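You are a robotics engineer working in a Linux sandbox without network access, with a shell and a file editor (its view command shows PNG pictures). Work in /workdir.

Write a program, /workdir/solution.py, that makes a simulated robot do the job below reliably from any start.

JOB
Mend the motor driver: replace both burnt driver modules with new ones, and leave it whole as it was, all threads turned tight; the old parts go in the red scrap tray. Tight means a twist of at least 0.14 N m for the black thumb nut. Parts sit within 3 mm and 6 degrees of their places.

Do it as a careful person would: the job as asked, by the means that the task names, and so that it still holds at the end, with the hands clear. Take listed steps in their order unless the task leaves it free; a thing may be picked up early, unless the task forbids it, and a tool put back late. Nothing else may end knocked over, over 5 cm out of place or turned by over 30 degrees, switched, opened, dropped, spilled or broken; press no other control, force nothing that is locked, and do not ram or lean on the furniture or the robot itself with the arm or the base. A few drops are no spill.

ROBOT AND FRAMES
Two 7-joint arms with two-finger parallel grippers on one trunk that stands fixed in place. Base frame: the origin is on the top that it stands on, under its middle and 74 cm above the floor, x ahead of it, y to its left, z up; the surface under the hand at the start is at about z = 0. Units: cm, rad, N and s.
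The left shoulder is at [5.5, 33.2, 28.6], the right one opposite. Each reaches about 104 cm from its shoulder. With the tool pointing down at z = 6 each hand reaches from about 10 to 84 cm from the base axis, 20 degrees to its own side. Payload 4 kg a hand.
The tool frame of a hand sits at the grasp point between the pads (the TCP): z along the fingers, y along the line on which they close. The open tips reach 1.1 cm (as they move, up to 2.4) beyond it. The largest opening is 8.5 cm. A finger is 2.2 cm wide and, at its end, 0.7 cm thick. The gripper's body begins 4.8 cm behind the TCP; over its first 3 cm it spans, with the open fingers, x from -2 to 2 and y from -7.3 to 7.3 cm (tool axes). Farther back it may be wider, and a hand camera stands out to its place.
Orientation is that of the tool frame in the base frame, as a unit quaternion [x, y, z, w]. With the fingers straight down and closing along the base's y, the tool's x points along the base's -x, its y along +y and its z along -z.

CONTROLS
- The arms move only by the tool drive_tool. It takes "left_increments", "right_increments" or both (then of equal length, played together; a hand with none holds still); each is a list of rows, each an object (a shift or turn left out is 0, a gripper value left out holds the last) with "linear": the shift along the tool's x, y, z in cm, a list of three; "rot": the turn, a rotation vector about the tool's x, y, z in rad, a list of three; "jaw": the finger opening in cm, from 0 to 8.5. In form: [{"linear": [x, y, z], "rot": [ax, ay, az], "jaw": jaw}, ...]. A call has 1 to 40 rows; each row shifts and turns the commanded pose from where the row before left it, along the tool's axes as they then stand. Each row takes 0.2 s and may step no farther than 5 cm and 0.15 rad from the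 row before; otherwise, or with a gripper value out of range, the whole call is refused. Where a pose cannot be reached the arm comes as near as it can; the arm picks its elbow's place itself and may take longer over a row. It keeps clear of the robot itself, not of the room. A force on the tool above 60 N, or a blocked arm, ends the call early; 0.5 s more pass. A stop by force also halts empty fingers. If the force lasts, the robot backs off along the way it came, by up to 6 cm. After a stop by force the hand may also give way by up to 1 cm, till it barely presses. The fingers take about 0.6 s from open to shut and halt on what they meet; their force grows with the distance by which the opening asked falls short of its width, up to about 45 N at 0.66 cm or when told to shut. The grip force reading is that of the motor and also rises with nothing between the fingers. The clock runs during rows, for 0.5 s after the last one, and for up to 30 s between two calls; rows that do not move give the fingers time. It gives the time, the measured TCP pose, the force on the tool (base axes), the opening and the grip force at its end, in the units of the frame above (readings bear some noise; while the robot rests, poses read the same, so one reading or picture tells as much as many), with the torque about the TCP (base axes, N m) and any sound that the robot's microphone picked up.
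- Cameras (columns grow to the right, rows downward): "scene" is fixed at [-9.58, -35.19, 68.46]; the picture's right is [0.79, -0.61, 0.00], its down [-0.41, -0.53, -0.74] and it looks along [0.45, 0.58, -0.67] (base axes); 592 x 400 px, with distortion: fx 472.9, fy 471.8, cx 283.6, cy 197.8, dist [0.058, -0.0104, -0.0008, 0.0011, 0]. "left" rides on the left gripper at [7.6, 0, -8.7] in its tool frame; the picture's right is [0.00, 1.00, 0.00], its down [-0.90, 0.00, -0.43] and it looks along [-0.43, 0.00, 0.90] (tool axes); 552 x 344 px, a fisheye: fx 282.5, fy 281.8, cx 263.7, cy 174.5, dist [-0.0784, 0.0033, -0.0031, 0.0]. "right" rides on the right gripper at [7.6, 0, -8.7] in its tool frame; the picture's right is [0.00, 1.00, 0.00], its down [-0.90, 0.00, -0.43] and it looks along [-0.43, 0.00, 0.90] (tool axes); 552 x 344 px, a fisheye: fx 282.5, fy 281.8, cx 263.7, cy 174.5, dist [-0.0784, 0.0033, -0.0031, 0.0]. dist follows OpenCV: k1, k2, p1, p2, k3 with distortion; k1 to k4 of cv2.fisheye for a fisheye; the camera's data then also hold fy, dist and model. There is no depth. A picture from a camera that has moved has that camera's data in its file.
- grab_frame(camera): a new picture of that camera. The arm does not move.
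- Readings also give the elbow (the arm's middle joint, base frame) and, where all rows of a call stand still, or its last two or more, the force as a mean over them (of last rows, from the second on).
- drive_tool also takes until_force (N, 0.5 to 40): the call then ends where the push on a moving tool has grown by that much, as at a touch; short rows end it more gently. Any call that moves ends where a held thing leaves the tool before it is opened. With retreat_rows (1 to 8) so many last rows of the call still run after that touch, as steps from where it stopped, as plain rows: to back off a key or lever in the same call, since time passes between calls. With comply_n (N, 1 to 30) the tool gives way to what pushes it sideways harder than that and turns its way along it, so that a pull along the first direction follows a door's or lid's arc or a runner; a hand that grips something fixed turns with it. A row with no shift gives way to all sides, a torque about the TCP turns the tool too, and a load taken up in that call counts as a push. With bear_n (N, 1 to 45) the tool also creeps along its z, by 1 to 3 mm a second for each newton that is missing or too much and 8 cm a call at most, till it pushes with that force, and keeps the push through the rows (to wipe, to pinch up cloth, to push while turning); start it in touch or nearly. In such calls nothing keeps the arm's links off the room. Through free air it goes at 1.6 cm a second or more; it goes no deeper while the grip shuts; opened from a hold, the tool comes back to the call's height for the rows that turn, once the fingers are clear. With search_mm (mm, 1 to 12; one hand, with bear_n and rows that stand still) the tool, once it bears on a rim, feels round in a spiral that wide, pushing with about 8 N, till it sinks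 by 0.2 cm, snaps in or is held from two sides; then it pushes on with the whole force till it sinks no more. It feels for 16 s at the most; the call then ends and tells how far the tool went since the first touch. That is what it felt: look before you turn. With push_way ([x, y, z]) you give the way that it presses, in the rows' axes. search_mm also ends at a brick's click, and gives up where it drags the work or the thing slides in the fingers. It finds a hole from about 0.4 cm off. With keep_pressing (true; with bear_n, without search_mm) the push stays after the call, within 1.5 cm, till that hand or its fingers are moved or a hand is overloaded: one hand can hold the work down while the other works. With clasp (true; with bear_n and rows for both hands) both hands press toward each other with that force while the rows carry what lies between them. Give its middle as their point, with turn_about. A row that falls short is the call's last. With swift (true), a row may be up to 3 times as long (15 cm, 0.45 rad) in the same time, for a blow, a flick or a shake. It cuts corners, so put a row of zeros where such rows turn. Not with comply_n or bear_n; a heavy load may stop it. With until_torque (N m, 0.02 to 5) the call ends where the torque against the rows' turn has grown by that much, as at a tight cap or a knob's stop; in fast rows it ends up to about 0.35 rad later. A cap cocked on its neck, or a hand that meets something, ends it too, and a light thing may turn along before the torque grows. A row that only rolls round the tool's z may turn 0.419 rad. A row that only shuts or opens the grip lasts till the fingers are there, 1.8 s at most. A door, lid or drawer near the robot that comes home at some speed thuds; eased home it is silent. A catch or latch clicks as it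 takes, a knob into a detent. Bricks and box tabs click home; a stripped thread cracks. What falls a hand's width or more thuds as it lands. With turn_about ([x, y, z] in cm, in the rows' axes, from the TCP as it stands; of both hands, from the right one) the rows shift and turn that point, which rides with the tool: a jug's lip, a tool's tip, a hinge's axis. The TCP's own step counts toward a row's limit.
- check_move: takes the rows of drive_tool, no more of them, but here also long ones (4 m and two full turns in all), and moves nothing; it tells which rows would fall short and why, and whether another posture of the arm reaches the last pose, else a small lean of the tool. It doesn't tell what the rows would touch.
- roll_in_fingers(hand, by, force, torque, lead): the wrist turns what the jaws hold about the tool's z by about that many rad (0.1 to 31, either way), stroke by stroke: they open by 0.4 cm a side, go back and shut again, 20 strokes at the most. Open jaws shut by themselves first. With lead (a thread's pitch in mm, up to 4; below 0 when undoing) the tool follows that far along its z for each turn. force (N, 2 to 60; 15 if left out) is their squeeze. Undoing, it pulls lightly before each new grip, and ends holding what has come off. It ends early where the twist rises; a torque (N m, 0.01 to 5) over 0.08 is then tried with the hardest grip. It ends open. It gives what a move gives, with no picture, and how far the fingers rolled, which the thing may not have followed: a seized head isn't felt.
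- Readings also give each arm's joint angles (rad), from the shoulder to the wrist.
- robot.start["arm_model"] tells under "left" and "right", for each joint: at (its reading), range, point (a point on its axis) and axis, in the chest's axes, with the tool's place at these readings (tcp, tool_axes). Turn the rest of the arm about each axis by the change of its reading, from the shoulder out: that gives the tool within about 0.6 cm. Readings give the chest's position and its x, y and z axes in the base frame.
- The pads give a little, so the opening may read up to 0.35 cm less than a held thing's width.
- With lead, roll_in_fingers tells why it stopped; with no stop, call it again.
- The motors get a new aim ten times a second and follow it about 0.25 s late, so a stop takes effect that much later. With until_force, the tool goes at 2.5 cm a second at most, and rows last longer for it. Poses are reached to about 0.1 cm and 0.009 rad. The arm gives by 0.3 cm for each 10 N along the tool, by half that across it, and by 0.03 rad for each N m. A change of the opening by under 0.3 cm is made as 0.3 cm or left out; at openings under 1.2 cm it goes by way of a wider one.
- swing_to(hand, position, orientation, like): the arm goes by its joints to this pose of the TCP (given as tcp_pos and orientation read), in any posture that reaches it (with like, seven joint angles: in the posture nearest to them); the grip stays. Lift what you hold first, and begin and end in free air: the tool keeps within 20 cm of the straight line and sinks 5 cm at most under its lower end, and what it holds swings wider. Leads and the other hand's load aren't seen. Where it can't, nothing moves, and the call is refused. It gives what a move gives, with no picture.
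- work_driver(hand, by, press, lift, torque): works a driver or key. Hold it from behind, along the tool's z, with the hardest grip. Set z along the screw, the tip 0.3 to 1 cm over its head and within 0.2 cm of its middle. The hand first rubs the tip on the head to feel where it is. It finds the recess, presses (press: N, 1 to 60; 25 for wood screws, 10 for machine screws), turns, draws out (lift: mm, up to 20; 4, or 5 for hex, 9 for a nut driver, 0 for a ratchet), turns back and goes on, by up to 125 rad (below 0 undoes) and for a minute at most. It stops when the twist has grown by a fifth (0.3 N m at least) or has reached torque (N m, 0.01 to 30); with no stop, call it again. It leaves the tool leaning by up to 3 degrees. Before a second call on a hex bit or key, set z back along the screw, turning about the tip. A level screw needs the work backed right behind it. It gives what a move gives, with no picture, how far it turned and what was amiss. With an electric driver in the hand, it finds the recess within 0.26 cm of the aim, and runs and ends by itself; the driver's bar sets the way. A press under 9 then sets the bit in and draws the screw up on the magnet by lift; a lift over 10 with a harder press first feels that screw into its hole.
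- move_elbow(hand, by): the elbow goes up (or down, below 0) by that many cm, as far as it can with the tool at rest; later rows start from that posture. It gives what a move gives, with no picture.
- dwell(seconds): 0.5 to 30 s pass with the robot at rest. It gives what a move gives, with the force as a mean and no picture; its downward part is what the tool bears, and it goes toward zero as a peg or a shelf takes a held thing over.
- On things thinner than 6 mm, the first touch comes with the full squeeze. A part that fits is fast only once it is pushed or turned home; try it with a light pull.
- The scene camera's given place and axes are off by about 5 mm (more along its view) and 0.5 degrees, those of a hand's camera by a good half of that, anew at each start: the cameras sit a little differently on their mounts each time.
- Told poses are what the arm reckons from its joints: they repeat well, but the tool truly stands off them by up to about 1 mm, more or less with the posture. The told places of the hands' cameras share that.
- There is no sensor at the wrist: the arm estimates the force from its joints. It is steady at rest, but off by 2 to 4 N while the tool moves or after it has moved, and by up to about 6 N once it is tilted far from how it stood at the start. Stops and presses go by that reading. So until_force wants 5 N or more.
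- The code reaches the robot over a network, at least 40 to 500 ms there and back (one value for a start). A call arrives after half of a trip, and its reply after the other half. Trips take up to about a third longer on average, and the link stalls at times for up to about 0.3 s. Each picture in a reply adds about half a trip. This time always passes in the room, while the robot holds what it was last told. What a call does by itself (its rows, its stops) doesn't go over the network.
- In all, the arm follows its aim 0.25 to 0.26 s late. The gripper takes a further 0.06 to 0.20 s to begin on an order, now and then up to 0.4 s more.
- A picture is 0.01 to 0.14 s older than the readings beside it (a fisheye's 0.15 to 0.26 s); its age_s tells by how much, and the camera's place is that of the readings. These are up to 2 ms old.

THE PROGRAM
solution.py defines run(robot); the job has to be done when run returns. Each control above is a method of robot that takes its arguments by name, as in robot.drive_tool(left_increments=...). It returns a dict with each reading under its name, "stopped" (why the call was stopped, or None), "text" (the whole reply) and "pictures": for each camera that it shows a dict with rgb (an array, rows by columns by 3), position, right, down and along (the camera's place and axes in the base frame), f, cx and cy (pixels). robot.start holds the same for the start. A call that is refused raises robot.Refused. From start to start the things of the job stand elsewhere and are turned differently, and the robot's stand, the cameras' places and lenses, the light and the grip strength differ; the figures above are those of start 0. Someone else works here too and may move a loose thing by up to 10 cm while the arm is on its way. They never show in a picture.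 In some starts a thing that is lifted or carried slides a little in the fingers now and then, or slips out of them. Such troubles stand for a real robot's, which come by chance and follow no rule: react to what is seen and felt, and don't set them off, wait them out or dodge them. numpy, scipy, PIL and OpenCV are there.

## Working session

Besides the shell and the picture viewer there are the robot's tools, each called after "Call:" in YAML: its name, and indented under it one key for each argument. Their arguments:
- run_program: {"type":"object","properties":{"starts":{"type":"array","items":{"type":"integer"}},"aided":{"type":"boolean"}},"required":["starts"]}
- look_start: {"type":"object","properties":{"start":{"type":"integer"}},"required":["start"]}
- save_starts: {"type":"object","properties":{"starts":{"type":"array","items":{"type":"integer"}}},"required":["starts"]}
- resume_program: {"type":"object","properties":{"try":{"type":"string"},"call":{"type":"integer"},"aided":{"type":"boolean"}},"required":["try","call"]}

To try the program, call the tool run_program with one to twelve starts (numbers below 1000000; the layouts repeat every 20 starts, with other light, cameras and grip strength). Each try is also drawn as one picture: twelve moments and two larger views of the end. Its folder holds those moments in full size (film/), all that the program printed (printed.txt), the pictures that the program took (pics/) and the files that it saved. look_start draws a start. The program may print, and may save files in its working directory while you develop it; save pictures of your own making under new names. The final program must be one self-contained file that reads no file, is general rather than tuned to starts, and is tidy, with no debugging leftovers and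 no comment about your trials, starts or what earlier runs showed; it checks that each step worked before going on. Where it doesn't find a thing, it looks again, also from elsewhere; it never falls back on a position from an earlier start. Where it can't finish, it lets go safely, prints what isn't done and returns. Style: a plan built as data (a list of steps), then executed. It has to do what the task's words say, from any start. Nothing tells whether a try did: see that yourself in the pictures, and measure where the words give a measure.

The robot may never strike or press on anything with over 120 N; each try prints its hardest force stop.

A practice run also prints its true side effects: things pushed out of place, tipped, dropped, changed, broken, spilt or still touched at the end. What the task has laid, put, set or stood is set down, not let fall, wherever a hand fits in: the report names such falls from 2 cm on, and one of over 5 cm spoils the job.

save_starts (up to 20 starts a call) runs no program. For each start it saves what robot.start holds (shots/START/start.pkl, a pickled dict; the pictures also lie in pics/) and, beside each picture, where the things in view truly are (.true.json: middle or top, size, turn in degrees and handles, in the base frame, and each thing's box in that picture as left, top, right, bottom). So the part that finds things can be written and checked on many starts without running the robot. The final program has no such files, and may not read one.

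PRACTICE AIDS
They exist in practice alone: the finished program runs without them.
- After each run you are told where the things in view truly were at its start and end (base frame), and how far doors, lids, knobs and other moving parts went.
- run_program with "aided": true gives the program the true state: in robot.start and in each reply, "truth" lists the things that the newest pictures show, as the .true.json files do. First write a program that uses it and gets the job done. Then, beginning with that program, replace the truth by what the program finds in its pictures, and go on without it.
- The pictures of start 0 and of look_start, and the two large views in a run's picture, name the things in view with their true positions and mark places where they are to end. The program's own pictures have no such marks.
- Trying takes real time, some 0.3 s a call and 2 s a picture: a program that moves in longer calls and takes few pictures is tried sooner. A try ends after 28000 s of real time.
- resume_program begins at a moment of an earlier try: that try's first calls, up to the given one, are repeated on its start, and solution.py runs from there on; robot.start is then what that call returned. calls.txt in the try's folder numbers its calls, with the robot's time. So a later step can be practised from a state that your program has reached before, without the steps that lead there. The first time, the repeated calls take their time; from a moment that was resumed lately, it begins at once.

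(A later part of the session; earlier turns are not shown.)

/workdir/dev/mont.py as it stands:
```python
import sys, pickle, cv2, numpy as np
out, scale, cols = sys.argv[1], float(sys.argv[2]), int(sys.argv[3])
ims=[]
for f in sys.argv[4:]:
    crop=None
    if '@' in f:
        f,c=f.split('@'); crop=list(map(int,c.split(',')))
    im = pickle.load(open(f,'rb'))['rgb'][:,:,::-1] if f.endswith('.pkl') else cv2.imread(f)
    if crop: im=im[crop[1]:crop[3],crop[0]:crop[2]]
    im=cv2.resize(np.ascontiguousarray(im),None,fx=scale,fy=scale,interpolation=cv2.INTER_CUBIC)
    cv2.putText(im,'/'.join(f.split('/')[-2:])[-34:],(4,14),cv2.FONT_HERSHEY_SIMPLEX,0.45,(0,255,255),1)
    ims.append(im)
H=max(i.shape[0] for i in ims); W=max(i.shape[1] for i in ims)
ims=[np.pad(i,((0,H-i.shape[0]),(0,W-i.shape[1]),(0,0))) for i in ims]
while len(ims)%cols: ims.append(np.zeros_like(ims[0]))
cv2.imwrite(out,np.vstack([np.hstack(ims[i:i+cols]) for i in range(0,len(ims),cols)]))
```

```bash
cd /workdir && r=runs/027_start0; python3 dev/mont.py tmp/m.png 1 3 $r/p198.pkl $r/p212.pkl $r/p214.pkl $r/p229.pkl $r/p231.pkl $r/p222.pkl
```

```text
(no output)
```

View /workdir/tmp/m.png

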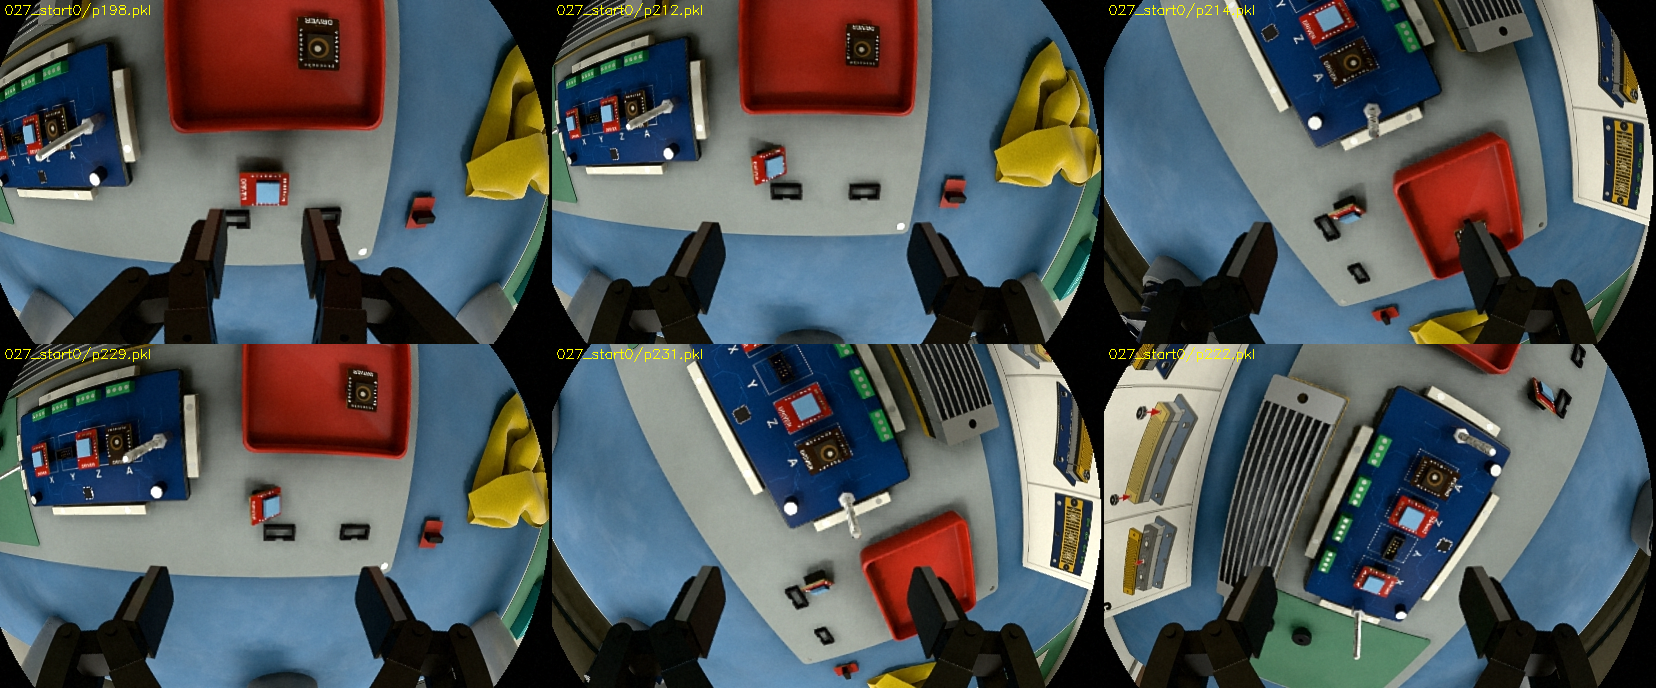

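```bash
cd /workdir && for s in 9 1 14 15 12 2; do echo "-- $s"; grep -h 'twist \|nut top\|nut down\|roll_.*lead.: 0.8' runs/027_start$s/log.txt | sed -e 's/.*roll_.*by.: \([0-9]*\).* t [0-9.]* \(.*\)/[roll \1: \2]/' -e 's/the twist at the wrist rose to the torque asked for/ROSE/' -e 's/  twist //' | awk '{printf "%s | ", substr($0,1,32)} /nut top/{print ""}'; done; grep -h 'in hand\|depth\|pressed' runs/027*/log.txt | cut -c1-60 | sort | awk '{print}' | head -120 | column -c 200; grep -c 'refused' runs/027*/log.txt; grep -h 'thud\|crack' runs/02[67]*/log.txt | cut -c1-200
```

```text
-- 9
nut down [0. 0. 0.] 8.67 | [roll 5:  4.992 ] | [roll 12:  6.091 ROSE] | 0.06 2.04 | 0.03 2.0 | 0.03 1.96 | 0.16 1.92 | 0.24 1.92 | 0.4 1.92 | 0.08 1.92 | 0.08 1.92 | 0.37 1.92 | 0.41 1.92 | 0.64 1.96 | nut top 0.15000000000000213 | 
nut down [0. 0. 0.] 8.64 | [roll 5:  4.992 ] | [roll 12:  5.463 ROSE] | -0.14 2.04 | -0.03 2.04 | 0.13 2.04 | 0.26 2.04 | 0.15 2.04 | -0.08 2.04 | -0.12 2.04 | 0.04 2.0 | 0.02 2.0 | -0.04 1.92 | 0.16 1.88 | 0.42 1.92 | 0.51 1.92 | 0.32 1.92 | nut top 0.13000000000000256 | 
-- 1
nut down [0. 0. 0.] 8.69 | [roll 5:  4.992 ] | [roll 12:  6.248 ROSE] | 0.3 2.04 | 0.28 2.04 | -0.01 2.04 | 0.03 2.04 | 0.06 2.01 | 0.01 1.95 | 0.05 1.92 | 0.29 1.89 | 0.29 1.92 | 0.4 1.92 | 0.33 1.92 | nut top 0.10000000000000142 | 
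nut down [0. 0. 0.] 8.7 | [roll 5:  4.992 ] | [roll 12:  6.004 ROSE] | 0.05 1.89 | 0.23 1.92 | 0.11 1.92 | -0.05 1.92 | 0.1 1.92 | 0.02 1.92 | 0.29 1.95 | 0.11 1.95 | 0.08 2.01 | nut top 0.11000000000000298 | 
-- 14
nut down [0. 0. 0.] 8.7 | [roll 5:  4.346 the arm was bloc | [roll 12:  12.008 ] | [roll 12:  0.716 ROSE] | 0.09 2.02 | 0.01 1.94 | 0.08 1.91 | 0.38 1.87 | 0.23 1.87 | 0.25 1.87 | 0.2 1.91 | 0.2 1.91 | 0.3 1.91 | 0.28 1.91 | 0.55 1.91 | nut top 0.10000000000000142 | 
nut down [0. 0. 0.] 8.74 | [roll 5:  4.224 the arm was bloc | [roll 12:  10.821 ROSE] | -0.12 1.91 | 0.23 1.87 | 0.1 1.87 | 0.25 1.87 | 0.32 1.87 | 0.29 1.91 | 0.38 1.91 | 0.18 1.91 | nut top 0.11000000000000298 | 
-- 15
nut down [0. 0. 0.] 8.69 | [roll 5:  4.992 ] | [roll 12:  5.742 ROSE] | 0.26 2.0 | 0.16 1.93 | 0.52 1.87 | 0.45 1.93 | nut top 0.11000000000000298 | 
nut down [0. 0. 0.] 8.72 | [roll 5:  4.992 ] | [roll 12:  5.637 ROSE] | 0.24 1.87 | 0.42 1.87 | 0.18 1.87 | 0.55 1.93 | nut top 0.120000000000001 | 
-- 12
nut down [0. 0. 0.] 8.6700000000 | [roll 5:  4.992 ] | [roll 12:  5.637 ROSE] | -0.09 2.04 | 0.31 2.04 | 0.26 2.04 | -0.02 2.04 | -0.02 2.04 | -0.03 1.99 | -0.11 1.99 | -0.13 1.92 | 0.19 1.88 | 0.27 1.92 | 0.13 1.92 | 0.47 1.92 | 0.44 1.92 | nut top 0.11000000000000298 | 
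nut down [0. 0. 0.] 8.7100000000 | [roll 5:  4.992 ] | [roll 12:  5.637 ROSE] | 0.04 2.04 | -0.15 1.99 | -0.01 1.96 | 0.12 1.92 | 0.33 1.92 | 0.28 1.92 | 0.41 1.92 | 0.36 1.92 | nut top 0.120000000000001 | 
-- 2
nut down [0. 0. 0.] 8.66 | [roll 5:  4.992 ] | [roll 12:  5.637 ROSE] | 0.44 2.0 | 0.43 2.0 | 0.41 2.0 | 0.49 2.03 | nut top 0.08999999999999986 | 
nut down [0. 0. 0.] 8.7 | [roll 5:  4.992 ] | [roll 12:  6.283 ROSE] | 0.1 1.97 | 0.17 1.91 | 0.34 1.88 | 0.36 1.88 | 0.36 1.88 | 0.36 1.91 | nut top 0.08999999999999986 | 
runs/027_start0/log.txt:0
runs/027_start1/log.txt:0
runs/027_start12/log.txt:0
runs/027_start14/log.txt:0
runs/027_start15/log.txt:0
runs/027_start16/log.txt:0
runs/027_start2/log.txt:0
runs/027_start9/log.txt:0bash: column: command not found
```

```bash
cd /workdir && grep -B6 -A6 'blocked' runs/027_start14/log.txt | cut -c1-420; grep -c blocked runs/02[67]*/log.txt; grep -h 'in hand' runs/027*/log.txt | awk '{print $6,$7,$8,$9,$10}' | tr '\n' ';' | cut -c1-2500
```

```text
guard [28.484 16.942  7.5  ] 0.5470778936158368 0.9555555555555556
   384 l drive 2 rows   -> [28.4, 24.75, 11.8] F [-0.7, -0.6, 1.3] w 2.05 q7 0.70 el [10.  9. 63.] t 838.0   
   385 l drive 11 rows  {'until_force': 6} -> [28.41, 24.76, 10.45] F [-0.7, -0.3, 0.0] w 2.05 q7 0.75 el [12.  9. 63.] t 841.0   stopped in row 11 (left hand): the force on the tool changed by as much as was asked; the commanded pose now lies on the row's line, as far along as the tool got
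nut down [0. 0. 0.] 8.7
   386 l drive 1 rows {'jaw': 2.7}  -> [28.41, 24.76, 10.45] F [-1.1, -0.5, -0.1] w 2.66 q7 0.75 el [12.  9. 63.] t 842.1   
   387 l drive 1 rows   -> [28.41, 24.76, 10.45] F [-0.9, -0.5, -0.1] w 2.66 q7 0.75 el [12.  9. 63.] t 842.9   
   388 l roll_  {'by': 5, 'force': 30, 'lead': 0.8, 'torque': 0.2} -> [28.77, 24.97, 10.56] F [0.2, -6.1, 1.0] w 2.09 q7 3.03 el [35. 54. 51.] t 856.3  4.346 the arm was blocked (upper arm on something outside); the commanded pose is now the measured one
   389 l swing   -> [28.58, 24.92, 10.41] F [-4.6, -3.1, 0.0] w 2.05 q7 2.62 el [30. 52. 57.] t 858.3   
   390 l swing   -> [28.64, 24.83, 10.39] F [-4.2, -3.9, 0.0] w 2.05 q7 2.27 el [26. 44. 64.] t 860.1   
   391 l swing   -> [28.81, 24.73, 10.36] F [-2.3, -6.6, -0.2] w 2.12 q7 1.80 el [24. 35. 67.] t 862.3   
   392 l swing   -> [28.88, 24.81, 10.38] F [-0.3, -4.3, 0.8] w 2.05 q7 1.20 el [22. 29. 67.] t 864.7   
   393 l swing   -> [28.72, 24.88, 10.43] F [-2.3, -4.4, 0.4] w 1.91 q7 0.62 el [18. 24. 68.] t 867.2   
   394 l swing   -> [28.51, 24.87, 10.51] F [-4.7, -5.0, 1.1] w 1.87 q7 0.06 el [15. 21. 68.] t 869.6   
--
guard [28.522 17.11   7.5  ] -0.03284463792619626 0.9111111111111111
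   444 l drive 2 rows   -> [28.58, 9.33, 11.78] F [-0.4, 0.8, 1.2] w 1.91 q7 0.14 el [ 3.  6. 61.] t 1052.5   
   445 l drive 11 rows  {'until_force': 6} -> [28.51, 9.26, 10.49] F [-1.8, 1.4, 1.2] w 1.91 q7 0.16 el [ 4.  6. 61.] t 1055.3   stopped in row 11 (left hand): the force on the tool changed by as much as was asked; the commanded pose now lies on the row's line, as far along as the tool got
nut down [0. 0. 0.] 8.74
   446 l drive 1 rows {'jaw': 2.7}  -> [28.51, 9.26, 10.49] F [-1.7, 1.4, 0.7] w 2.66 q7 0.16 el [ 4.  6. 61.] t 1056.3   
   447 l drive 1 rows   -> [28.46, 9.34, 10.49] F [-0.8, 0.8, 0.2] w 2.66 q7 0.16 el [ 4.  6. 61.] t 1057.1   
   448 l roll_  {'by': 5, 'force': 30, 'lead': 0.8, 'torque': 0.2} -> [28.49, 9.26, 10.59] F [-2.4, 0.8, -2.9] w 1.87 q7 3.08 el [31. 32. 63.] t 1067.6  4.224 the arm was blocked (upper arm on something outside); the commanded pose is now the measured one
   449 l swing   -> [28.43, 9.32, 10.52] F [-0.5, 1.6, -1.2] w 1.87 q7 2.45 el [25. 29. 66.] t 1071.0   
   450 l swing   -> [28.44, 9.28, 10.52] F [-2.3, 0.0, -2.5] w 1.87 q7 1.79 el [21. 25. 67.] t 1073.6   
   451 l swing   -> [28.52, 9.25, 10.57] F [-1.5, -1.3, -0.3] w 1.91 q7 1.10 el [17. 21. 67.] t 1076.4   
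   452 l swing   -> [28.5, 9.26, 10.55] F [-1.4, -1.7, -1.3] w 1.87 q7 0.40 el [13. 17. 67.] t 1079.2   
   453 l swing   -> [28.46, 9.24, 10.68] F [-3.2, 1.1, 0.5] w 1.87 q7 -0.23 el [ 8. 12. 65.] t 1082.5   
   454 l swing   -> [28.45, 9.26, 10.55] F [-3.9, 2.5, 0.8] w 1.87 q7 -0.83 el [ 4.  5. 60.] t 1085.0   
runs/026_start0/log.txt:0
runs/026_start11/log.txt:0
runs/026_start12/log.txt:0
runs/026_start16/log.txt:0
runs/026_start17/log.txt:0
runs/026_start2/log.txt:0
runs/026_start3/log.txt:1
runs/026_start9/log.txt:0
runs/027_start0/log.txt:0
runs/027_start1/log.txt:0
runs/027_start12/log.txt:0
runs/027_start14/log.txt:2
runs/027_start15/log.txt:0
runs/027_start16/log.txt:0
runs/027_start2/log.txt:0
runs/027_start9/log.txt:0
[0.016 0.079 1.524] 0.2949829629293977 0.25627176316682865;[0.059 0.075 1.241] 0.3728355467815331 0.16208065644663397;[-0.003 0.059 0.709] 0.2022338261293539 0.2562725322091138;[0.048 0.054 1.492] 0.3002718540963534 0.16208114283314118;[ 0.004 -0.01 1.187] 0.1966778572541334;[-0.029 0.022 0.57 ] 0.17974025405718483;[0.005 0.024 0.677] 0.15071757095397842 0.2292165096895645;[-0.016 0.002 1.368] 0.21607825723455837 0.16208065644663394;[-0.058 0.003 1.613] -0.10530100317176729 0.0;[0.034 0.046 1.433] 0.20613317468342993 0.1146088280572942;[0.064 0.065 1.218] -0.13426725645410606 0.25627278855808083;[ 0.033 -0.003 0.536] -0.04663146019252818;[0.022 0.009 0.727] -0.06881788023735794 0.16208114283314112;[ 0.038 -0.04 1.27 ];[ 0.035 -0.047 1.652] -0.5465038931192564;[0.031 0.079 1.491] 0.07640024238857128 0.16208065644663391;[0.028 0.062 1.19 ] 0.07210478675203873;[0.02 0.058 0.586] 0.10385451835610852 0.16196671957709005;[0.02 0.082 0.691] 0.5376426582490087 0.11460779628086194;[-0.006 0.03 1.205] 0.49900746735172047 0.1620798458121858;[0.003 0.064 1.715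] 1.1704641851783888 0.11460779628086193;[ 0.013 -0.049 1.49 ];[ 0.03 -0.044 1.348] -0.4871594577874981;[0.01 0.037 0.593] 0.11245997420776552 0.2562725322091138;[-0.014 -0.074 0.684] 0.175634576189149 0.11460836948655073;[ 0.08 -0.013 1.272] 0.1465615596025479;[-0.024 -0.066 1.702] 0.23705366877775047 0.16208065644663394;[-0.029 -0.028 1.598] 0.3550517210734866 0.16208130496294998;[-0.05 -0.014 1.237] 0.09312497789136112 0.0;[ 0.017 -0.015 0.543] 0.008783301678604695;[-0.008 -0.019 0.699] -0.0705800616929924 0.16208130496294998;[-0.026 -0.05 1.581] 0.12901493862238356 0.11460871341409226;[-0.063 -0.06 1.637] 0.10012274187746681 0.11452780387293657;[-0.021 0.035 1.464] -0.12721740571223195 0.11460871341409226;[-0.029 -0.028 1.195] 0.01396175436946782 0.16208114283314112;[0.068 0.021 0.554] -0.19375509727625415 0.1146087134140922;[0.032 0.005 0.669] -0.5426396392653734 0.16208065644663394;[ 0.011 -0.035 1.278] -0.4101866955940701;[-0.052 0.093 1.648] -0.5742910048911533 0.256270481445072;[0.034 0.042 1.476] 0.3641673470088316 0.16208065644663394;[-0.013 -0.006 1.287] -0.16738288678106955 0.16208065644663394;[-0.015 0.043 0.54 ] 0.37368246888766193;[0.063 0.055 0.731] -0.062205391544579394 0.25609161369844097;[-0.014 0.073 1.283] -0.0124884873706253 0.16208114283314118;[-0.025 0.025 1.68 ] -0.12615975519178374;
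```

```bash
cd /workdir && wc -l src/* && cat src/g_job.py
```

```text
   99 src/a_head.py
   61 src/b_view.py
  159 src/c_edges.py
  164 src/d_solids.py
  205 src/f_arm.py
  685 src/g_job.py
 1373 total


# ---------------------------------------------------------------- the job

# Places are in the frame of the chassis: its middle at table height, y along its studs.
CRUISE, CARRY = 11.6, 13.0         # TCP heights at which the fingers, and what they hold, clear everything
BOARD_TOP, MAT_TOP = 1.0, 1.2
FLOORS = (0, BOARD_TOP, MAT_TOP, GUARD.top)
STUD_Y, STUD_TOP = 7.8, 8.3
NUT_STARTED, NUT_DOWN = 8.7, 8.2   # heights of a nut's middle on the first thread, and on the guard
SOCKETS = (4.5, 1.5, -1.5, -4.5)
SEATED, PAD_TOP = 3.08, 3.66       # heights of a seated module's origin and top
HOLDERS = [(-7.5, -15.7), (-7.5, -21.7)]
PILE = (9.3, 2.0)
NUT_SPOTS = {-1: (7.0, 15.0), 1: (3.0, 15.0)}
TURNING_SPOT = (-9.3, -7.0)
LOOKOUTS = [(-8, -19), (-8, -4), (-10, -32), (2, -16), (-14, -14), (2, 0), (0, 14), (-10, 12)]
FEELING = [0 * X] + [radius * spoke for radius in (0.14, 0.28) for spoke in spokes(6)]


def seat(y):
    return Pose([0, y, SEATED], about(Z, -90))


class Job:
    def __init__(self, robot):
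        self.robot = robot
        self.left, self.right = Arm(robot, 'left'), Arm(robot, 'right')
        self.site = None       # pose of the chassis, which has some play in its nest
        self.board = None      # the same frame, fixed to the board that carries the nest
        self.tray = None
        self.scrap = 0 * X     # where the last burnt module was put
        self.plates = {}       # where each plate was last seen or put
        self.nuts = {}         # the same for each nut that is off its stud
        self.burnt = []        # sockets of the burnt modules
        self.sound = []        # sockets that hold a sound module
        self.pulled = []       # sockets whose burnt module is out
        self.others = []       # places of dark parts that are not the one looked for
        self.hint = None       # where the part in work was last seen or held

    def over(self, x, y, z=CRUISE, yaw=180):
        return self.site @ Pose([x, y, z], down(yaw))

    # ------------------------------------------------------------ handling

    def take(self, arm, grip, opening, width):
        """Come down the last bit to a grip and shut the fingers on that width."""
        arm.jaw(opening)
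        arm.glide(grip @ Pose([0, 0, -2.2]))
        arm.glide(grip, 0.45, until_force=12)
        if (grip.place - arm.tool.place) @ grip.axes[:, 2] > 0.35:
            raise Trouble('the fingers met something')
        arm.grip(width)

    def set_down(self, arm, pose, opening):
        """Lower what is held till it stands, at about this pose of the tool, and let go."""
        arm.glide(pose.raised(1.3))
        arm.shift(-Z * 3.5, 0.2, until_force=7)
        arm.jaw(opening)

    def let_go(self):
        """Put down what is held, and take both hands up and apart."""
        for arm in (self.left, self.right):
            arm.drive([{}])
            arm.aim = arm.tool
            if arm.holds:
                arm.shift(-Z * arm.tool.place[2], 0.3, until_force=7)
                arm.parted = arm.tool.place
            if arm.holds or (arm.width > 1 and arm.reading('grip_force') > 10):
                arm.jaw(min(8.5, arm.width + 1))
            if arm.parted is not None:
                self.hint, arm.parted = arm.parted, None
            arm.rise(CARRY)
        if self.site is not None:
            self.park_right()

    def room(self, grip, opening):
        """How far the open fingertips at a grip stay from the bench and from what stands on it."""
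        tips = grip([[x, side * y, TIP] for x in np.linspace(-1, 1, 5) * FINGER_HALF
                     for y in (opening / 2, opening / 2 + FINGER_THICK) for side in (-1, 1)])
        blocks = [(self.board @ Pose([0, 2, BOARD_TOP]), (12, 28)), (self.site.at(2.0), (5.6, 10))]
        blocks += [(self.board @ Pose([x, y, 1.7]), (0.7, 1.3)) for x, y in HOLDERS]
        blocks += [(self.tray.at(2.9), (4.7, 5.7))] if self.tray else []
        clear = tips[:, 2]
        for top, half in blocks:
            local = top.inverse()(tips)
            clear = np.minimum(clear, np.maximum(local[:, 2], (np.abs(local[:, :2]) - half).max(axis=1)))
        return clear.min()

    # ------------------------------------------------------------ loose small parts

    def is_loose(self, kind, place):
        """Tells a loose part from what belongs where it is."""
        x, y, z = self.site.inverse()(place)
        fixtures = [self.site([0, y, 0]) for y in SOCKETS if y in self.sound or y not in self.pulled] * int(z < 5)
        if kind is not NEW:
            fixtures += [self.board([*holder, 0]) for holder in HOLDERS] + self.others
        in_tray = self.tray and (np.abs(self.tray.inverse()(place)[:2]) < (4.7, 5.7)).all()
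        return (-26 < x < 20 and -42 < y < 30 and -1 < z < 10 and not in_tray
                and all(apart(place, fixture) > 1.2 for fixture in fixtures))

    def measure(self, kind, near):
        """Look at a place from two sides; gives the pose of the part that lies there, or None."""
        side, views, spots = np.sign(near[1] - self.site.place[1]), [], []
        stations = [Pose(near, down(180 - 65 * way)).at(CRUISE) @ Pose(X * 7 * abs(way)) for way in (0, side, -side)]
        for view in islice(self.left.views(stations), 2):
            views.append(view)
            spots.append([spot for spot in kind.spots(view) if apart(spot, near) < 10])
            if not spots[-1]:
                return None
        if len(views) < 2:
            return None
        meetings = [meeting(np.array([view.camera.place for view in views]), pair) for pair in product(*spots)]
        places = [place for place, gap in meetings if gap < 0.8 and apart(place, near) < 5 and self.is_loose(kind, place)]
        for place in sorted(places, key=lambda place: apart(place, near))[:3]:
            pose, wrong = kind.fit_resting(views, place)
            bottom = kind.lowest(pose)
            print(kind.name, place, pose.place, pose.yaw, pose.tilt, bottom, wrong)  #dev
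            if wrong < 0.4:
                floor = min(FLOORS, key=lambda z: abs(z - bottom))
                return pose.raised(floor - bottom) if abs(floor - bottom) < 0.2 else pose
        return None

    def find(self, kind, *hints):
        """The pose of a loose part: it is looked for at the hinted places, then all over the bench."""
        def places():
            yield from (hint for hint in hints if hint is not None)
            for view in self.left.views(self.over(x, y, 18) for x, y in LOOKOUTS):
                spots = [spot for spot in kind.spots(view) if self.is_loose(kind, spot)]
                yield from sorted(spots, key=lambda spot: -spot[1])

        self.left.jaw(8.5)
        tried = []
        for place in places():
            if all(apart(place, other) > 2 for other in tried) and self.left.strain(Pose(place, down(180)).at(CRUISE)) < 3:
                tried.append(place)
                pose = self.measure(kind, place)
                if pose is not None:
                    self.hint = pose.place
                    return pose
        raise Trouble(f'the {kind.name} was not found')

    def ways_to_hold(self, part, holds):
        """Each hold that closes on a level line, with the upright tool's axes for it."""
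        lines = [(hold, part.axes @ hold.axis) for hold in holds]
        return [(hold, down(heading(line) + side)) for hold, line in lines for side in (90, -90) if abs(line[2]) < 0.2]

    def plan_grip(self, kind, part, hold, upright, leans=(0, 0)):
        """The best grip with the tool at the first lean, if the part is to be set down at the second; and its worth."""
        axes = upright @ about(Y, leans[0])
        touched = part(hold.middle + np.linspace(-1, 1, 11)[:, None] * hold.half)
        later = axes @ about(Y, -leans[1]) @ -Z
        floor = (part(kind.corners) @ later).min()

        def worth(grip):
            x, _, z = grip.inverse()(touched).T
            cover = ramp(FINGER_HALF - np.abs(x), -0.1, 0.2) * ramp(TIP - z, 0, 0.85)
            tips = grip([[-FINGER_HALF, 0, TIP], [FINGER_HALF, 0, TIP]])
            clear = min(self.room(grip, hold.width + 0.8), (tips @ later).min() - floor)
            return cover.mean() - 10 * max(0, 0.15 - clear) - 0.1 * abs(x.mean())

        grip = max((Pose(part(hold.middle), axes) @ Pose([x, 0, hold.depth - less - TIP])
                    for x in np.linspace(-0.6, 0.6, 9) for less in np.arange(0, 1.2, 0.05)), key=worth)
        return grip, worth(grip) - 0.02 * self.left.strain(grip @ Pose([0, 0, -4.5])) ** 2

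    def pick(self, kind, part, hold, grip):
        """Pick a part up, looking once more on the way; gives its pose in the tool."""
        arm, held, near = self.left, grip.inverse() @ part, grip @ Pose([0, 0, -4.5])
        arm.travel(near.at(max(CRUISE, near.place[2])))
        arm.jaw(hold.width + 0.8)
        arm.glide(near)
        seen, wrong = kind.fit([arm.look()], part, SLIDE)
        print('again', seen.place, seen.yaw, wrong)  #dev
        if wrong > 0.6 or apart(seen.place, part.place) > 0.6:
            raise Trouble(f'the {kind.name} is no longer where it was')
        self.take(arm, seen @ held.inverse(), hold.width + 0.8, hold.width)
        return held

    def rearrange(self, kind, part):
        """Carry a part to a free spot, turning it toward upright by leaning the hand away from the chassis."""
        arm, spot, up = self.left, self.board([*TURNING_SPOT, BOARD_TOP]), part.axes[:, 2]
        plans = []
        for hold, upright in self.ways_to_hold(part, [hold for hold in kind.holds if part.tilt < 50 or hold.depth > 0.5]):
            tilt = np.degrees(np.arctan2(up @ upright[:, 0], up[2]))
            ready = apart(part.place, spot) < 2 and upright[:, 0] @ self.board.axes[:, 1] < -0.95 and not -150 < tilt < 50
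            if ready:
                leans, yaw = (max(-42, -0.4 * abs(tilt)), min(60, 0.6 * abs(tilt))), 270
            elif abs(tilt) < 50:
                leans, yaw = (0, tilt), 270 if tilt > 0 else 90
            else:
                leans, yaw = (0, 0), 90 if tilt > 0 else 270
            grip, worth = self.plan_grip(kind, part, hold, upright, leans)
            plans.append((worth * (1.5 if hold is BY_SIDES else 1) + ready, hold, grip, down(yaw) @ about(Y, leans[1])))
            print('  option', hold.width, tilt, leans, (grip.inverse() @ part).place, worth)  #dev
        _, hold, grip, axes = max(plans, key=lambda plan: plan[0])
        held = self.pick(kind, part, hold, grip)
        end = Pose([0, 0, 0], self.board.axes @ axes)
        end = Pose(spot - flat(end(held.place)) - Z * kind.lowest(end @ held), end.axes)
        height = 9 if self.site.inverse()(part.place)[0] < -7 else CARRY
        arm.rise(height)
        arm.travel(end.at(height))
        self.set_down(arm, end, hold.width + 1.2)
        self.hint = spot
        arm.glide(arm.aim @ Pose([0, 0, -3.5]))
        arm.rise(CRUISE)

    def fetch(self, kind, *hints):
        """Find a part and pick it up, upright and held as it is fitted; gives its pose in the tool."""
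        for _ in range(7):
            part = self.find(kind, *hints)
            if part.tilt < 10:
                (grip, worth), hold = max(((self.plan_grip(kind, part, hold, upright), hold)
                                           for hold, upright in self.ways_to_hold(part, kind.fitting_holds)),
                                          key=lambda plan: plan[0][1])
                print('  grip', (grip.inverse() @ part).place, worth)  #dev
                if worth > 0.35:
                    return self.pick(kind, part, hold, grip)
            self.rearrange(kind, part)
            hints = [self.hint]
        raise Trouble(f'the {kind.name} could not be stood upright')

    # ------------------------------------------------------------ getting ready

    def find_driver(self):
        views = [View(picture) for picture in self.robot.start['pictures'].values()]
        for y in (15, 0, -15, 30):
            pose, score = max((GUARD.spot(view, GUARD.top) for view in views), key=lambda spot: spot[1])
            if score > 0.75:
                self.site = pose.at(0)
                return
            self.left.travel(Pose([28, y, 22], about(Y, -20) @ down(180)))
            views = [self.left.look()]
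        raise Trouble('no yellow fan guard is in sight')

    def park_right(self):
        self.right.rise(CRUISE)
        self.right.travel(Pose([30, -50, 19], down(0)), 20, wrist=0)

    def clear_the_way(self):
        x, y, _ = self.site.place
        here = self.right.tool.place
        self.right.travel(Pose([min(here[0], x), here[1], 21], down(0)), -5, wrist=0)
        self.park_right()
        here = self.left.tool.place
        self.left.travel(Pose([min(here[0], x), min(here[1], y + 12), 21], down(180)))

    def calibrate(self):
        """Look at the guard from four sides, to place it and to learn how the camera sits on the hand."""
        views, poses = [], []
        for x, y, z, yaw in ((0, 0, 16, 270), (0, 0, 16, 180), (0, 0, 16, 90), (-1, -16, 20, 180)):
            self.left.travel(self.over(x, y, z, yaw))
            views.append(self.left.look())
            guess, score = GUARD.spot(views[-1], GUARD.top)
            if score < 0.6:
                raise Trouble('the fan guard is out of sight')
            poses.append(GUARD.fit(views[-1], guess, SLIDE_AND_RISE, 0.75)[0])
            self.site = guess.at(0)
        mount, guard, share = fit_mount(views, poses)
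        print('mount', mount, guard.place, guard.yaw, share)  #dev
        if share < 0.65:
            raise Trouble('the views of the fan guard do not agree')
        self.left.mount, self.site, self.board = mount, guard.at(0), guard.at(0)
        self.plates = {plate.name: guard.at(plate.top) for plate in (GUARD, FAN, SINK)}

    # ------------------------------------------------------------ nuts

    def follow_guard(self, view):
        """Place the closed chassis anew by the guard that lies on it."""
        guard, share = GUARD.fit(view, self.site.at(GUARD.top), SLIDE, 0.25)
        print('guard', guard.place, guard.yaw, share)  #dev
        if share > 0.6:
            self.site = guard.at(0)

    def spin(self, pairs, way):
        """Turn a free-running nut by pairs of 2 rad strokes, following its thread."""
        stroke = [{'jaw': 1.0}, *roll_rows(2 * way), {'jaw': 2.7}, *roll_rows(-2 * way), {'linear': [0, 0, 0.025 * way]}]
        for _ in range(pairs):
            self.left.drive(2 * stroke)

    def unscrew(self, end):
        """Undo a nut; ends holding it, and gives its pose in the tool."""
        arm = self.left
        arm.travel(self.over(0, end * STUD_Y, CARRY, 90), -10)
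        self.follow_guard(arm.look())
        self.take(arm, self.over(0, end * STUD_Y, 10.15, 90), 3.0, 1.95)
        arm.jaw(2.7)
        self.spin(8, -1)
< truncated lines 296-367 >
        print('nut top', high)  #dev
        arm.rise(CARRY)
        return abs(high) < 0.22

    def put_on_nut(self, end):
        arm = self.left
        if end in self.nuts:
            self.start_nut(end)
            if 'twist' not in arm.roll(by=5, force=30, lead=0.8, torque=0.2):
                arm.travel(Pose(arm.tool.place, down(270)), -45, wrist=-0.8)
                self.spin(7, 1)
        else:
            arm.travel(self.over(0, end * STUD_Y, CARRY, 270), -45, wrist=-0.8)
            self.nuts[end] = self.site([0, end * STUD_Y, NUT_STARTED])
            self.take(arm, arm.aim.at(10.15), 3.0, 1.95)
            del self.nuts[end]
            arm.jaw(2.7)
        self.tighten(end)
        if not self.is_down():
            self.take_off_nut(end)
            raise Trouble('the nut jammed before it was down')

    # ------------------------------------------------------------ plates

    def above_plate(self, pose):
        hovers = [pose.at(max(CRUISE, pose.place[2] + 4)) @ Pose([0, 0, 0], down(yaw)) for yaw in (90, 270)]
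        return hovers[0] if self.left.strain(hovers[0]) < 2.6 else hovers[1]

    def find_plate(self, plate):
        """The pose of a plate: it is looked for where it should be, then all over the bench."""
        def best_spot(view):
            return max((plate.spot(view, z) for z in (BOARD_TOP + plate.thickness, 5, 8)), key=lambda spot: spot[1])[0]

        def guesses():
            yield self.plates[plate.name]
            for view in self.left.views(self.over(x, y, 20) for x, y in [(-3, 0), *LOOKOUTS]):
                guess = best_spot(view)
                if apart(guess.place, self.site.place) < 28:
                    yield guess

        self.left.jaw(8.5)
        for guess in guesses():
            self.left.travel(self.above_plate(Pose(guess.place, about(Z, guess.yaw))))
            view = self.left.look()
            for start, free in ((guess, SLIDE_AND_RISE), (None, SLIDE_AND_RISE), (None, ANY_WAY)):
                pose, share = plate.fit(view, start or best_spot(view), free, 0.75)
                print(plate.name, pose.place, pose.yaw, pose.tilt, share)  #dev
                if share > 0.85:
                    level = min((plate.top, plate.piled), key=lambda z: abs(z - pose.place[2]))
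                    self.plates[plate.name] = pose.at(level) if abs(level - pose.place[2]) < 0.2 else pose
                    return self.plates[plate.name]
        raise Trouble(f'the {plate.name} was not found')

    def lift_plate(self, plate, pose):
        """Lift a plate by its sides till it clears the studs; gives its pose in the tool."""
        arm = self.left
        grip = pose @ Pose(Z * (TIP + 0.1 - plate.thickness), down(90 if arm.aim.axes[:, 0] @ pose.axes[:, 1] < 0 else 270))
        self.take(arm, grip, 5.6, 4.4)
        arm.rise(STUD_TOP + 1.7 + TIP + 0.1, 1.0)
        return grip.inverse() @ pose

    def carry_plate(self, plate, held, goal):
        """Carry a plate over its goal; gives its pose in the tool as it is then seen."""
        arm = self.left
        arm.glide((goal @ held.inverse()).at(arm.aim.place[2]), 2.0)
        view = arm.look()
        for free in (SLIDE_AND_RISE, ANY_WAY):
            pose, share = plate.fit(view, arm.tool @ held, free, 0.75)
            print('in hand', held.place, (arm.tool.inverse() @ pose).place, pose.yaw, pose.tilt, share)  #dev
            if share > 0.7:
                return arm.tool.inverse() @ pose
        return held

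    def take_off_plate(self, plate):
        arm, goal = self.left, self.board @ Pose([*PILE, plate.piled])
        pose = self.find_plate(plate)
        if apart(pose.place, goal.place) > 1 or pose.tilt > 5:
            held = self.carry_plate(plate, self.lift_plate(plate, pose), goal)
            self.plates[plate.name] = goal
            self.set_down(arm, goal @ held.inverse(), 5.6)
            arm.rise(CRUISE)
            if apart(self.find_plate(plate).place, goal.place) > 1:
                raise Trouble(f'the {plate.name} does not lie where it was put')

    def sits_on_studs(self, plate, pose):
        return apart(pose.place, self.site.place) < 0.4 and abs(pose.place[2] - plate.top) < 0.25 and pose.tilt < 3

    def put_on_plate(self, plate):
        arm = self.left
        pose = self.find_plate(plate)
        if not self.sits_on_studs(plate, pose):
            held = self.carry_plate(plate, self.lift_plate(plate, pose), self.site)
            for offset in FEELING:
                goal = self.site @ Pose(offset[[1, 0, 2]] + Z * plate.top) @ held.inverse()
                above = goal.raised(STUD_TOP + 0.8 + plate.thickness - plate.top)
                arm.rise(above.place[2], 1.0)
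                arm.glide(above, 0.5)
                arm.glide(goal.raised(-0.15), 0.3, until_force=8)
                print('plate down', offset, arm.tool.place[2] - goal.place[2])  #dev
                if arm.tool.place[2] < goal.place[2] + 0.4:
                    break
            else:
                arm.rise(above.place[2] + 1, 1.0)
                arm.glide((pose @ held.inverse()).at(arm.aim.place[2]), 2.0)
                raise Trouble(f'the {plate.name} does not go onto the studs')
            arm.jaw(5.6)
            self.plates[plate.name] = self.site.at(plate.top)
            arm.rise(CRUISE)
            pose = self.find_plate(plate)
            if not self.sits_on_studs(plate, pose):
                raise Trouble(f'the {plate.name} does not sit flat on the studs')
        self.site = Pose(flat(pose.place), about(Z, pose.yaw))

    # ------------------------------------------------------------ modules

    def seats(self):
        return [seat(y) for y in self.sound]

    def measure_chassis(self):
        """Place the open chassis anew by the sound modules in it."""
        for x, yaw in ((-2, 180), (-4, 180), (0, 150), (0, 210)):
            self.left.travel(self.over(x, 0, CRUISE + 0.5, yaw))
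            view = self.left.look()
            windows = [Window(view, self.site(each.place), 1.7, module_looks) for each in self.seats()]
            site, wrong = fit_solid(windows, NEW.solid, self.site, SLIDE, self.seats())
            print('site', site.place, site.yaw, wrong)  #dev
            if wrong < 0.35:
                self.site = site
                return view
        raise Trouble('the modules in the chassis could not be measured')

    def find_burnt(self):
        """A sound module carries a pale blue pad."""
        self.left.jaw(5.6)
        for x in (-2, -4, 0):
            self.left.travel(self.over(x, 0, CRUISE + 0.5))
            view = self.left.look()
            pads = np.array([[(0.2 + dx, y + dy, PAD_TOP) for dx in (-0.4, 0.4) for dy in (-0.4, 0.4)] for y in SOCKETS])
            blue = view.sample(view.rgb, view.project(self.site(pads)))[..., 2].mean(axis=1)
            print('pads', blue)  #dev
            self.burnt = [y for y, level in zip(SOCKETS, blue) if level < 0.5 * blue.max()]
            self.sound = [y for y in SOCKETS if y not in self.burnt]
            if len(self.burnt) == 2:
                return
        raise Trouble('two burnt modules do not show')

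    def find_tray(self, arm):
        """Place the scrap tray; gives the view that showed it."""
        last = [self.site.inverse()(self.tray.place)[:2] - (3, 0)] if self.tray else []
        for x, y in last + [(1, -17), (1, -26), (-6, -17), (4, -8), (-8, -28)]:
            arm.travel(self.over(x, y, 16), -20 if arm is self.left else -5)
            view = arm.look()
            for pose, length, width, _ in view.patches(module_looks(view.rgb)[..., 0] > 0.5, 2.9):
                if 10 < length < 14.5 and 8 < width < 12:
                    print('tray', pose.place, pose.yaw, length, width)  #dev
                    self.tray = pose.at(0)
                    return view
        raise Trouble('the scrap tray was not found')

    def pull(self, y):
        """One hand holds the chassis down by the next module inward while the other pulls; gives the puller."""
        side = int(np.sign(y))
        puller, holder = (self.left, self.right) if side > 0 else (self.right, self.left)
        self.measure_chassis()
        yaw = {self.left: 270, self.right: 90}
        hold = about(Y, 8) @ about(X, 37 * side) @ down(yaw[holder])
        hold = self.site @ Pose([0.2, y - 3.3 * side, PAD_TOP], hold) @ Pose([-FINGER_HALF, 0, -TIP - 0.05])
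        grip = self.site @ Pose([0, y, 2.45], about(X, -12 * side) @ down(yaw[puller])) @ Pose([0, 0, -TIP])
        self.left.travel(self.over(0, 12, 14, 270))
        self.right.travel(self.over(0, -22, 16, 90), -5)
        holder.jaw(0)
        holder.travel(hold.raised(7), -5)
        holder.shift(-Z * 6.6)
        holder.drive([{}] * 3, bear_n=30, push_way=(-hold.axes[2]).tolist(), keep_pressing=True)
        puller.travel(Pose(grip.place + [0, 2 * side, 7], grip.axes), -10)
        self.take(puller, grip, 3.8, 2.8)
        puller.shift(Z * 2.0, 0.15)
        puller.look()  #dev
        self.pulled.append(y)
        puller.shift(np.array([0, side, 6.5]))
        puller.shift(np.array([0, 6.0 * side, 0]))
        holder.shift(Z * 8)
        holder.aim = holder.tool
        if holder is self.right:
            self.park_right()
        else:
            holder.travel(self.over(0, 12, 14, 270))
        return puller

    def count_scrap(self):
        """How many modules lie in the tray, by the dark area in it."""
        view = self.find_tray(self.left)
        inside = np.dstack([*np.meshgrid(np.arange(-3.9, 4, 0.1), np.arange(-4.9, 5, 0.1)), np.full((99, 79), 2.5)])
        r, g, _ = cv2.split(view.sample(view.rgb, view.project(self.tray(inside))))
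        area = (r - g < 0.35 * np.median(r - g)).sum() * 0.01
        print('scrap', area)  #dev
        return round(area / 5.2)

    def scrap_burnt(self, index):
        y = self.burnt[index]
        if y not in self.pulled:
            arm = self.pull(y)
        elif self.count_scrap() > index:
            return
        else:
            arm, self.others = self.left, list(self.nuts.values())
            part = self.find(BURNT, self.hint)
            (grip, _), hold = max(((self.plan_grip(BURNT, part, hold, upright), hold)
                                   for hold, upright in self.ways_to_hold(part, BURNT.holds)), key=lambda plan: plan[0][1])
            self.pick(BURNT, part, hold, grip)
            arm.rise(CARRY)
        self.find_tray(arm)
        place = self.scrap = max(self.tray([[0, 2, CRUISE], [0, -2, CRUISE]]), key=lambda place: apart(place, self.scrap))
        tool = min((Pose(place, self.tray.axes @ down(yaw)) for yaw in (90, 270)), key=arm.strain)
        arm.travel(tool)
        self.set_down(arm, tool.at(4.2), 3.6)
        arm.rise(CRUISE)
        if arm is self.right:
            self.park_right()
        if self.count_scrap() <= index:
            raise Trouble('the burnt module is not in the tray')

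    def stands_in_socket(self, y):
        """Tells whether a new module stands in a socket, home or not."""
        pose, wrong = NEW.fit([self.measure_chassis()], (self.site @ seat(y)).raised(0.3), SLIDE_AND_RISE,
                              [self.site @ each for each in self.seats()])
        off = (self.site @ seat(y)).inverse() @ pose
        print('in socket', off.place, off.yaw, wrong)  #dev
        return wrong < 0.35 and apart(off.place, 0 * X) < 0.5 and -0.5 < off.place[2] < 1.4 and abs(off.yaw) < 8

    def insert(self, y):
        """Fetch a new module and stand it in a socket."""
        arm = self.left
        held = self.fetch(NEW, self.hint)
        home = self.site @ seat(y) @ held.inverse()
        arm.rise(CARRY)
        arm.travel(home.at(CARRY), -10)
        arm.glide(home.raised(2.2))
        arm.look()  #dev
        arm.glide(home.raised(1.0), 0.25, until_force=6)
        arm.drive([{}] * 2, bear_n=15, search_mm=3)
        print('depth', arm.tool.place - home.place)  #dev
        arm.jaw(3.8)
        arm.shift(Z * 7)
        arm.aim = arm.tool
        self.hint = home(held.place)

    def press_home(self, y):
        """Press on a module's pad with the shut fingers; tells whether it sank to its seat."""
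        arm = self.left
        arm.jaw(0)
        for x, force in ((-0.1, 40), (-0.4, 45), (0.2, 45)):
            press = self.over(x, y, PAD_TOP + TIP + 1.3, 90)
            arm.travel(press.at(CRUISE), -10)
            arm.glide(press)
            arm.drive([{}] * 8, bear_n=force)
            high = arm.tool.place[2] - PAD_TOP - TIP
            print('pressed', self.site.inverse()(arm.tool.place), high, arm.reply.get('heard'))  #dev
            arm.shift(Z * 7)
            arm.aim = arm.tool
            if high < 0.11:
                break
        arm.jaw(5.6)
        return high < 0.11

    def fit_new(self, index):
        y = self.burnt[index]
        if not (self.stands_in_socket(y) and self.press_home(y)):
            self.insert(y)
            if not (self.stands_in_socket(y) and self.press_home(y)):
                raise Trouble('the new module is not home in its socket')
        self.sound.append(y)
        self.measure_chassis()

    def withdraw(self):
        self.left.travel(self.over(-2, 6, 18))
        self.left.look()  #dev


PLAN = [
    ('find the driver', Job.find_driver),
    ('clear the way', Job.clear_the_way),
    ('measure the driver', Job.calibrate),
    ('take off the right nut', Job.take_off_nut, -1),
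    ('take off the left nut', Job.take_off_nut, 1),
    ('take off the fan guard', Job.take_off_plate, GUARD),
    ('take off the fan block', Job.take_off_plate, FAN),
    ('take off the heat sink', Job.take_off_plate, SINK),
    ('find the burnt modules', Job.find_burnt),
    ('scrap the first burnt module', Job.scrap_burnt, 0),
    ('fit the first new module', Job.fit_new, 0),
    ('scrap the second burnt module', Job.scrap_burnt, 1),
    ('fit the second new module', Job.fit_new, 1),
    ('put on the heat sink', Job.put_on_plate, SINK),
    ('put on the fan block', Job.put_on_plate, FAN),
    ('put on the fan guard', Job.put_on_plate, GUARD),
    ('screw on the left nut', Job.put_on_nut, 1),
    ('screw on the right nut', Job.put_on_nut, -1),
    ('withdraw', Job.withdraw),
]
TRIES = 4


def perform(job, name, action, *arguments):
    """Do one step, beginning it anew after a mishap; tells whether it got done."""
    job.hint = None
    for _ in range(TRIES):
        try:
            action(job, *arguments)
            return True
        except (Trouble, job.robot.Refused) as trouble:
            print(f'Trouble with "{name}": {trouble}')
        try:
            job.let_go()
        except (Trouble, job.robot.Refused) as trouble:
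            print(f'Trouble with letting go: {trouble}')
    return False


def run(robot):
    job = Job(robot)
    for number, step in enumerate(PLAN):
        if not perform(job, *step):
            print('Not done: ' + '; '.join(name for name, *_ in PLAN[number:]))
            return
    print('The driver is mended.')
```

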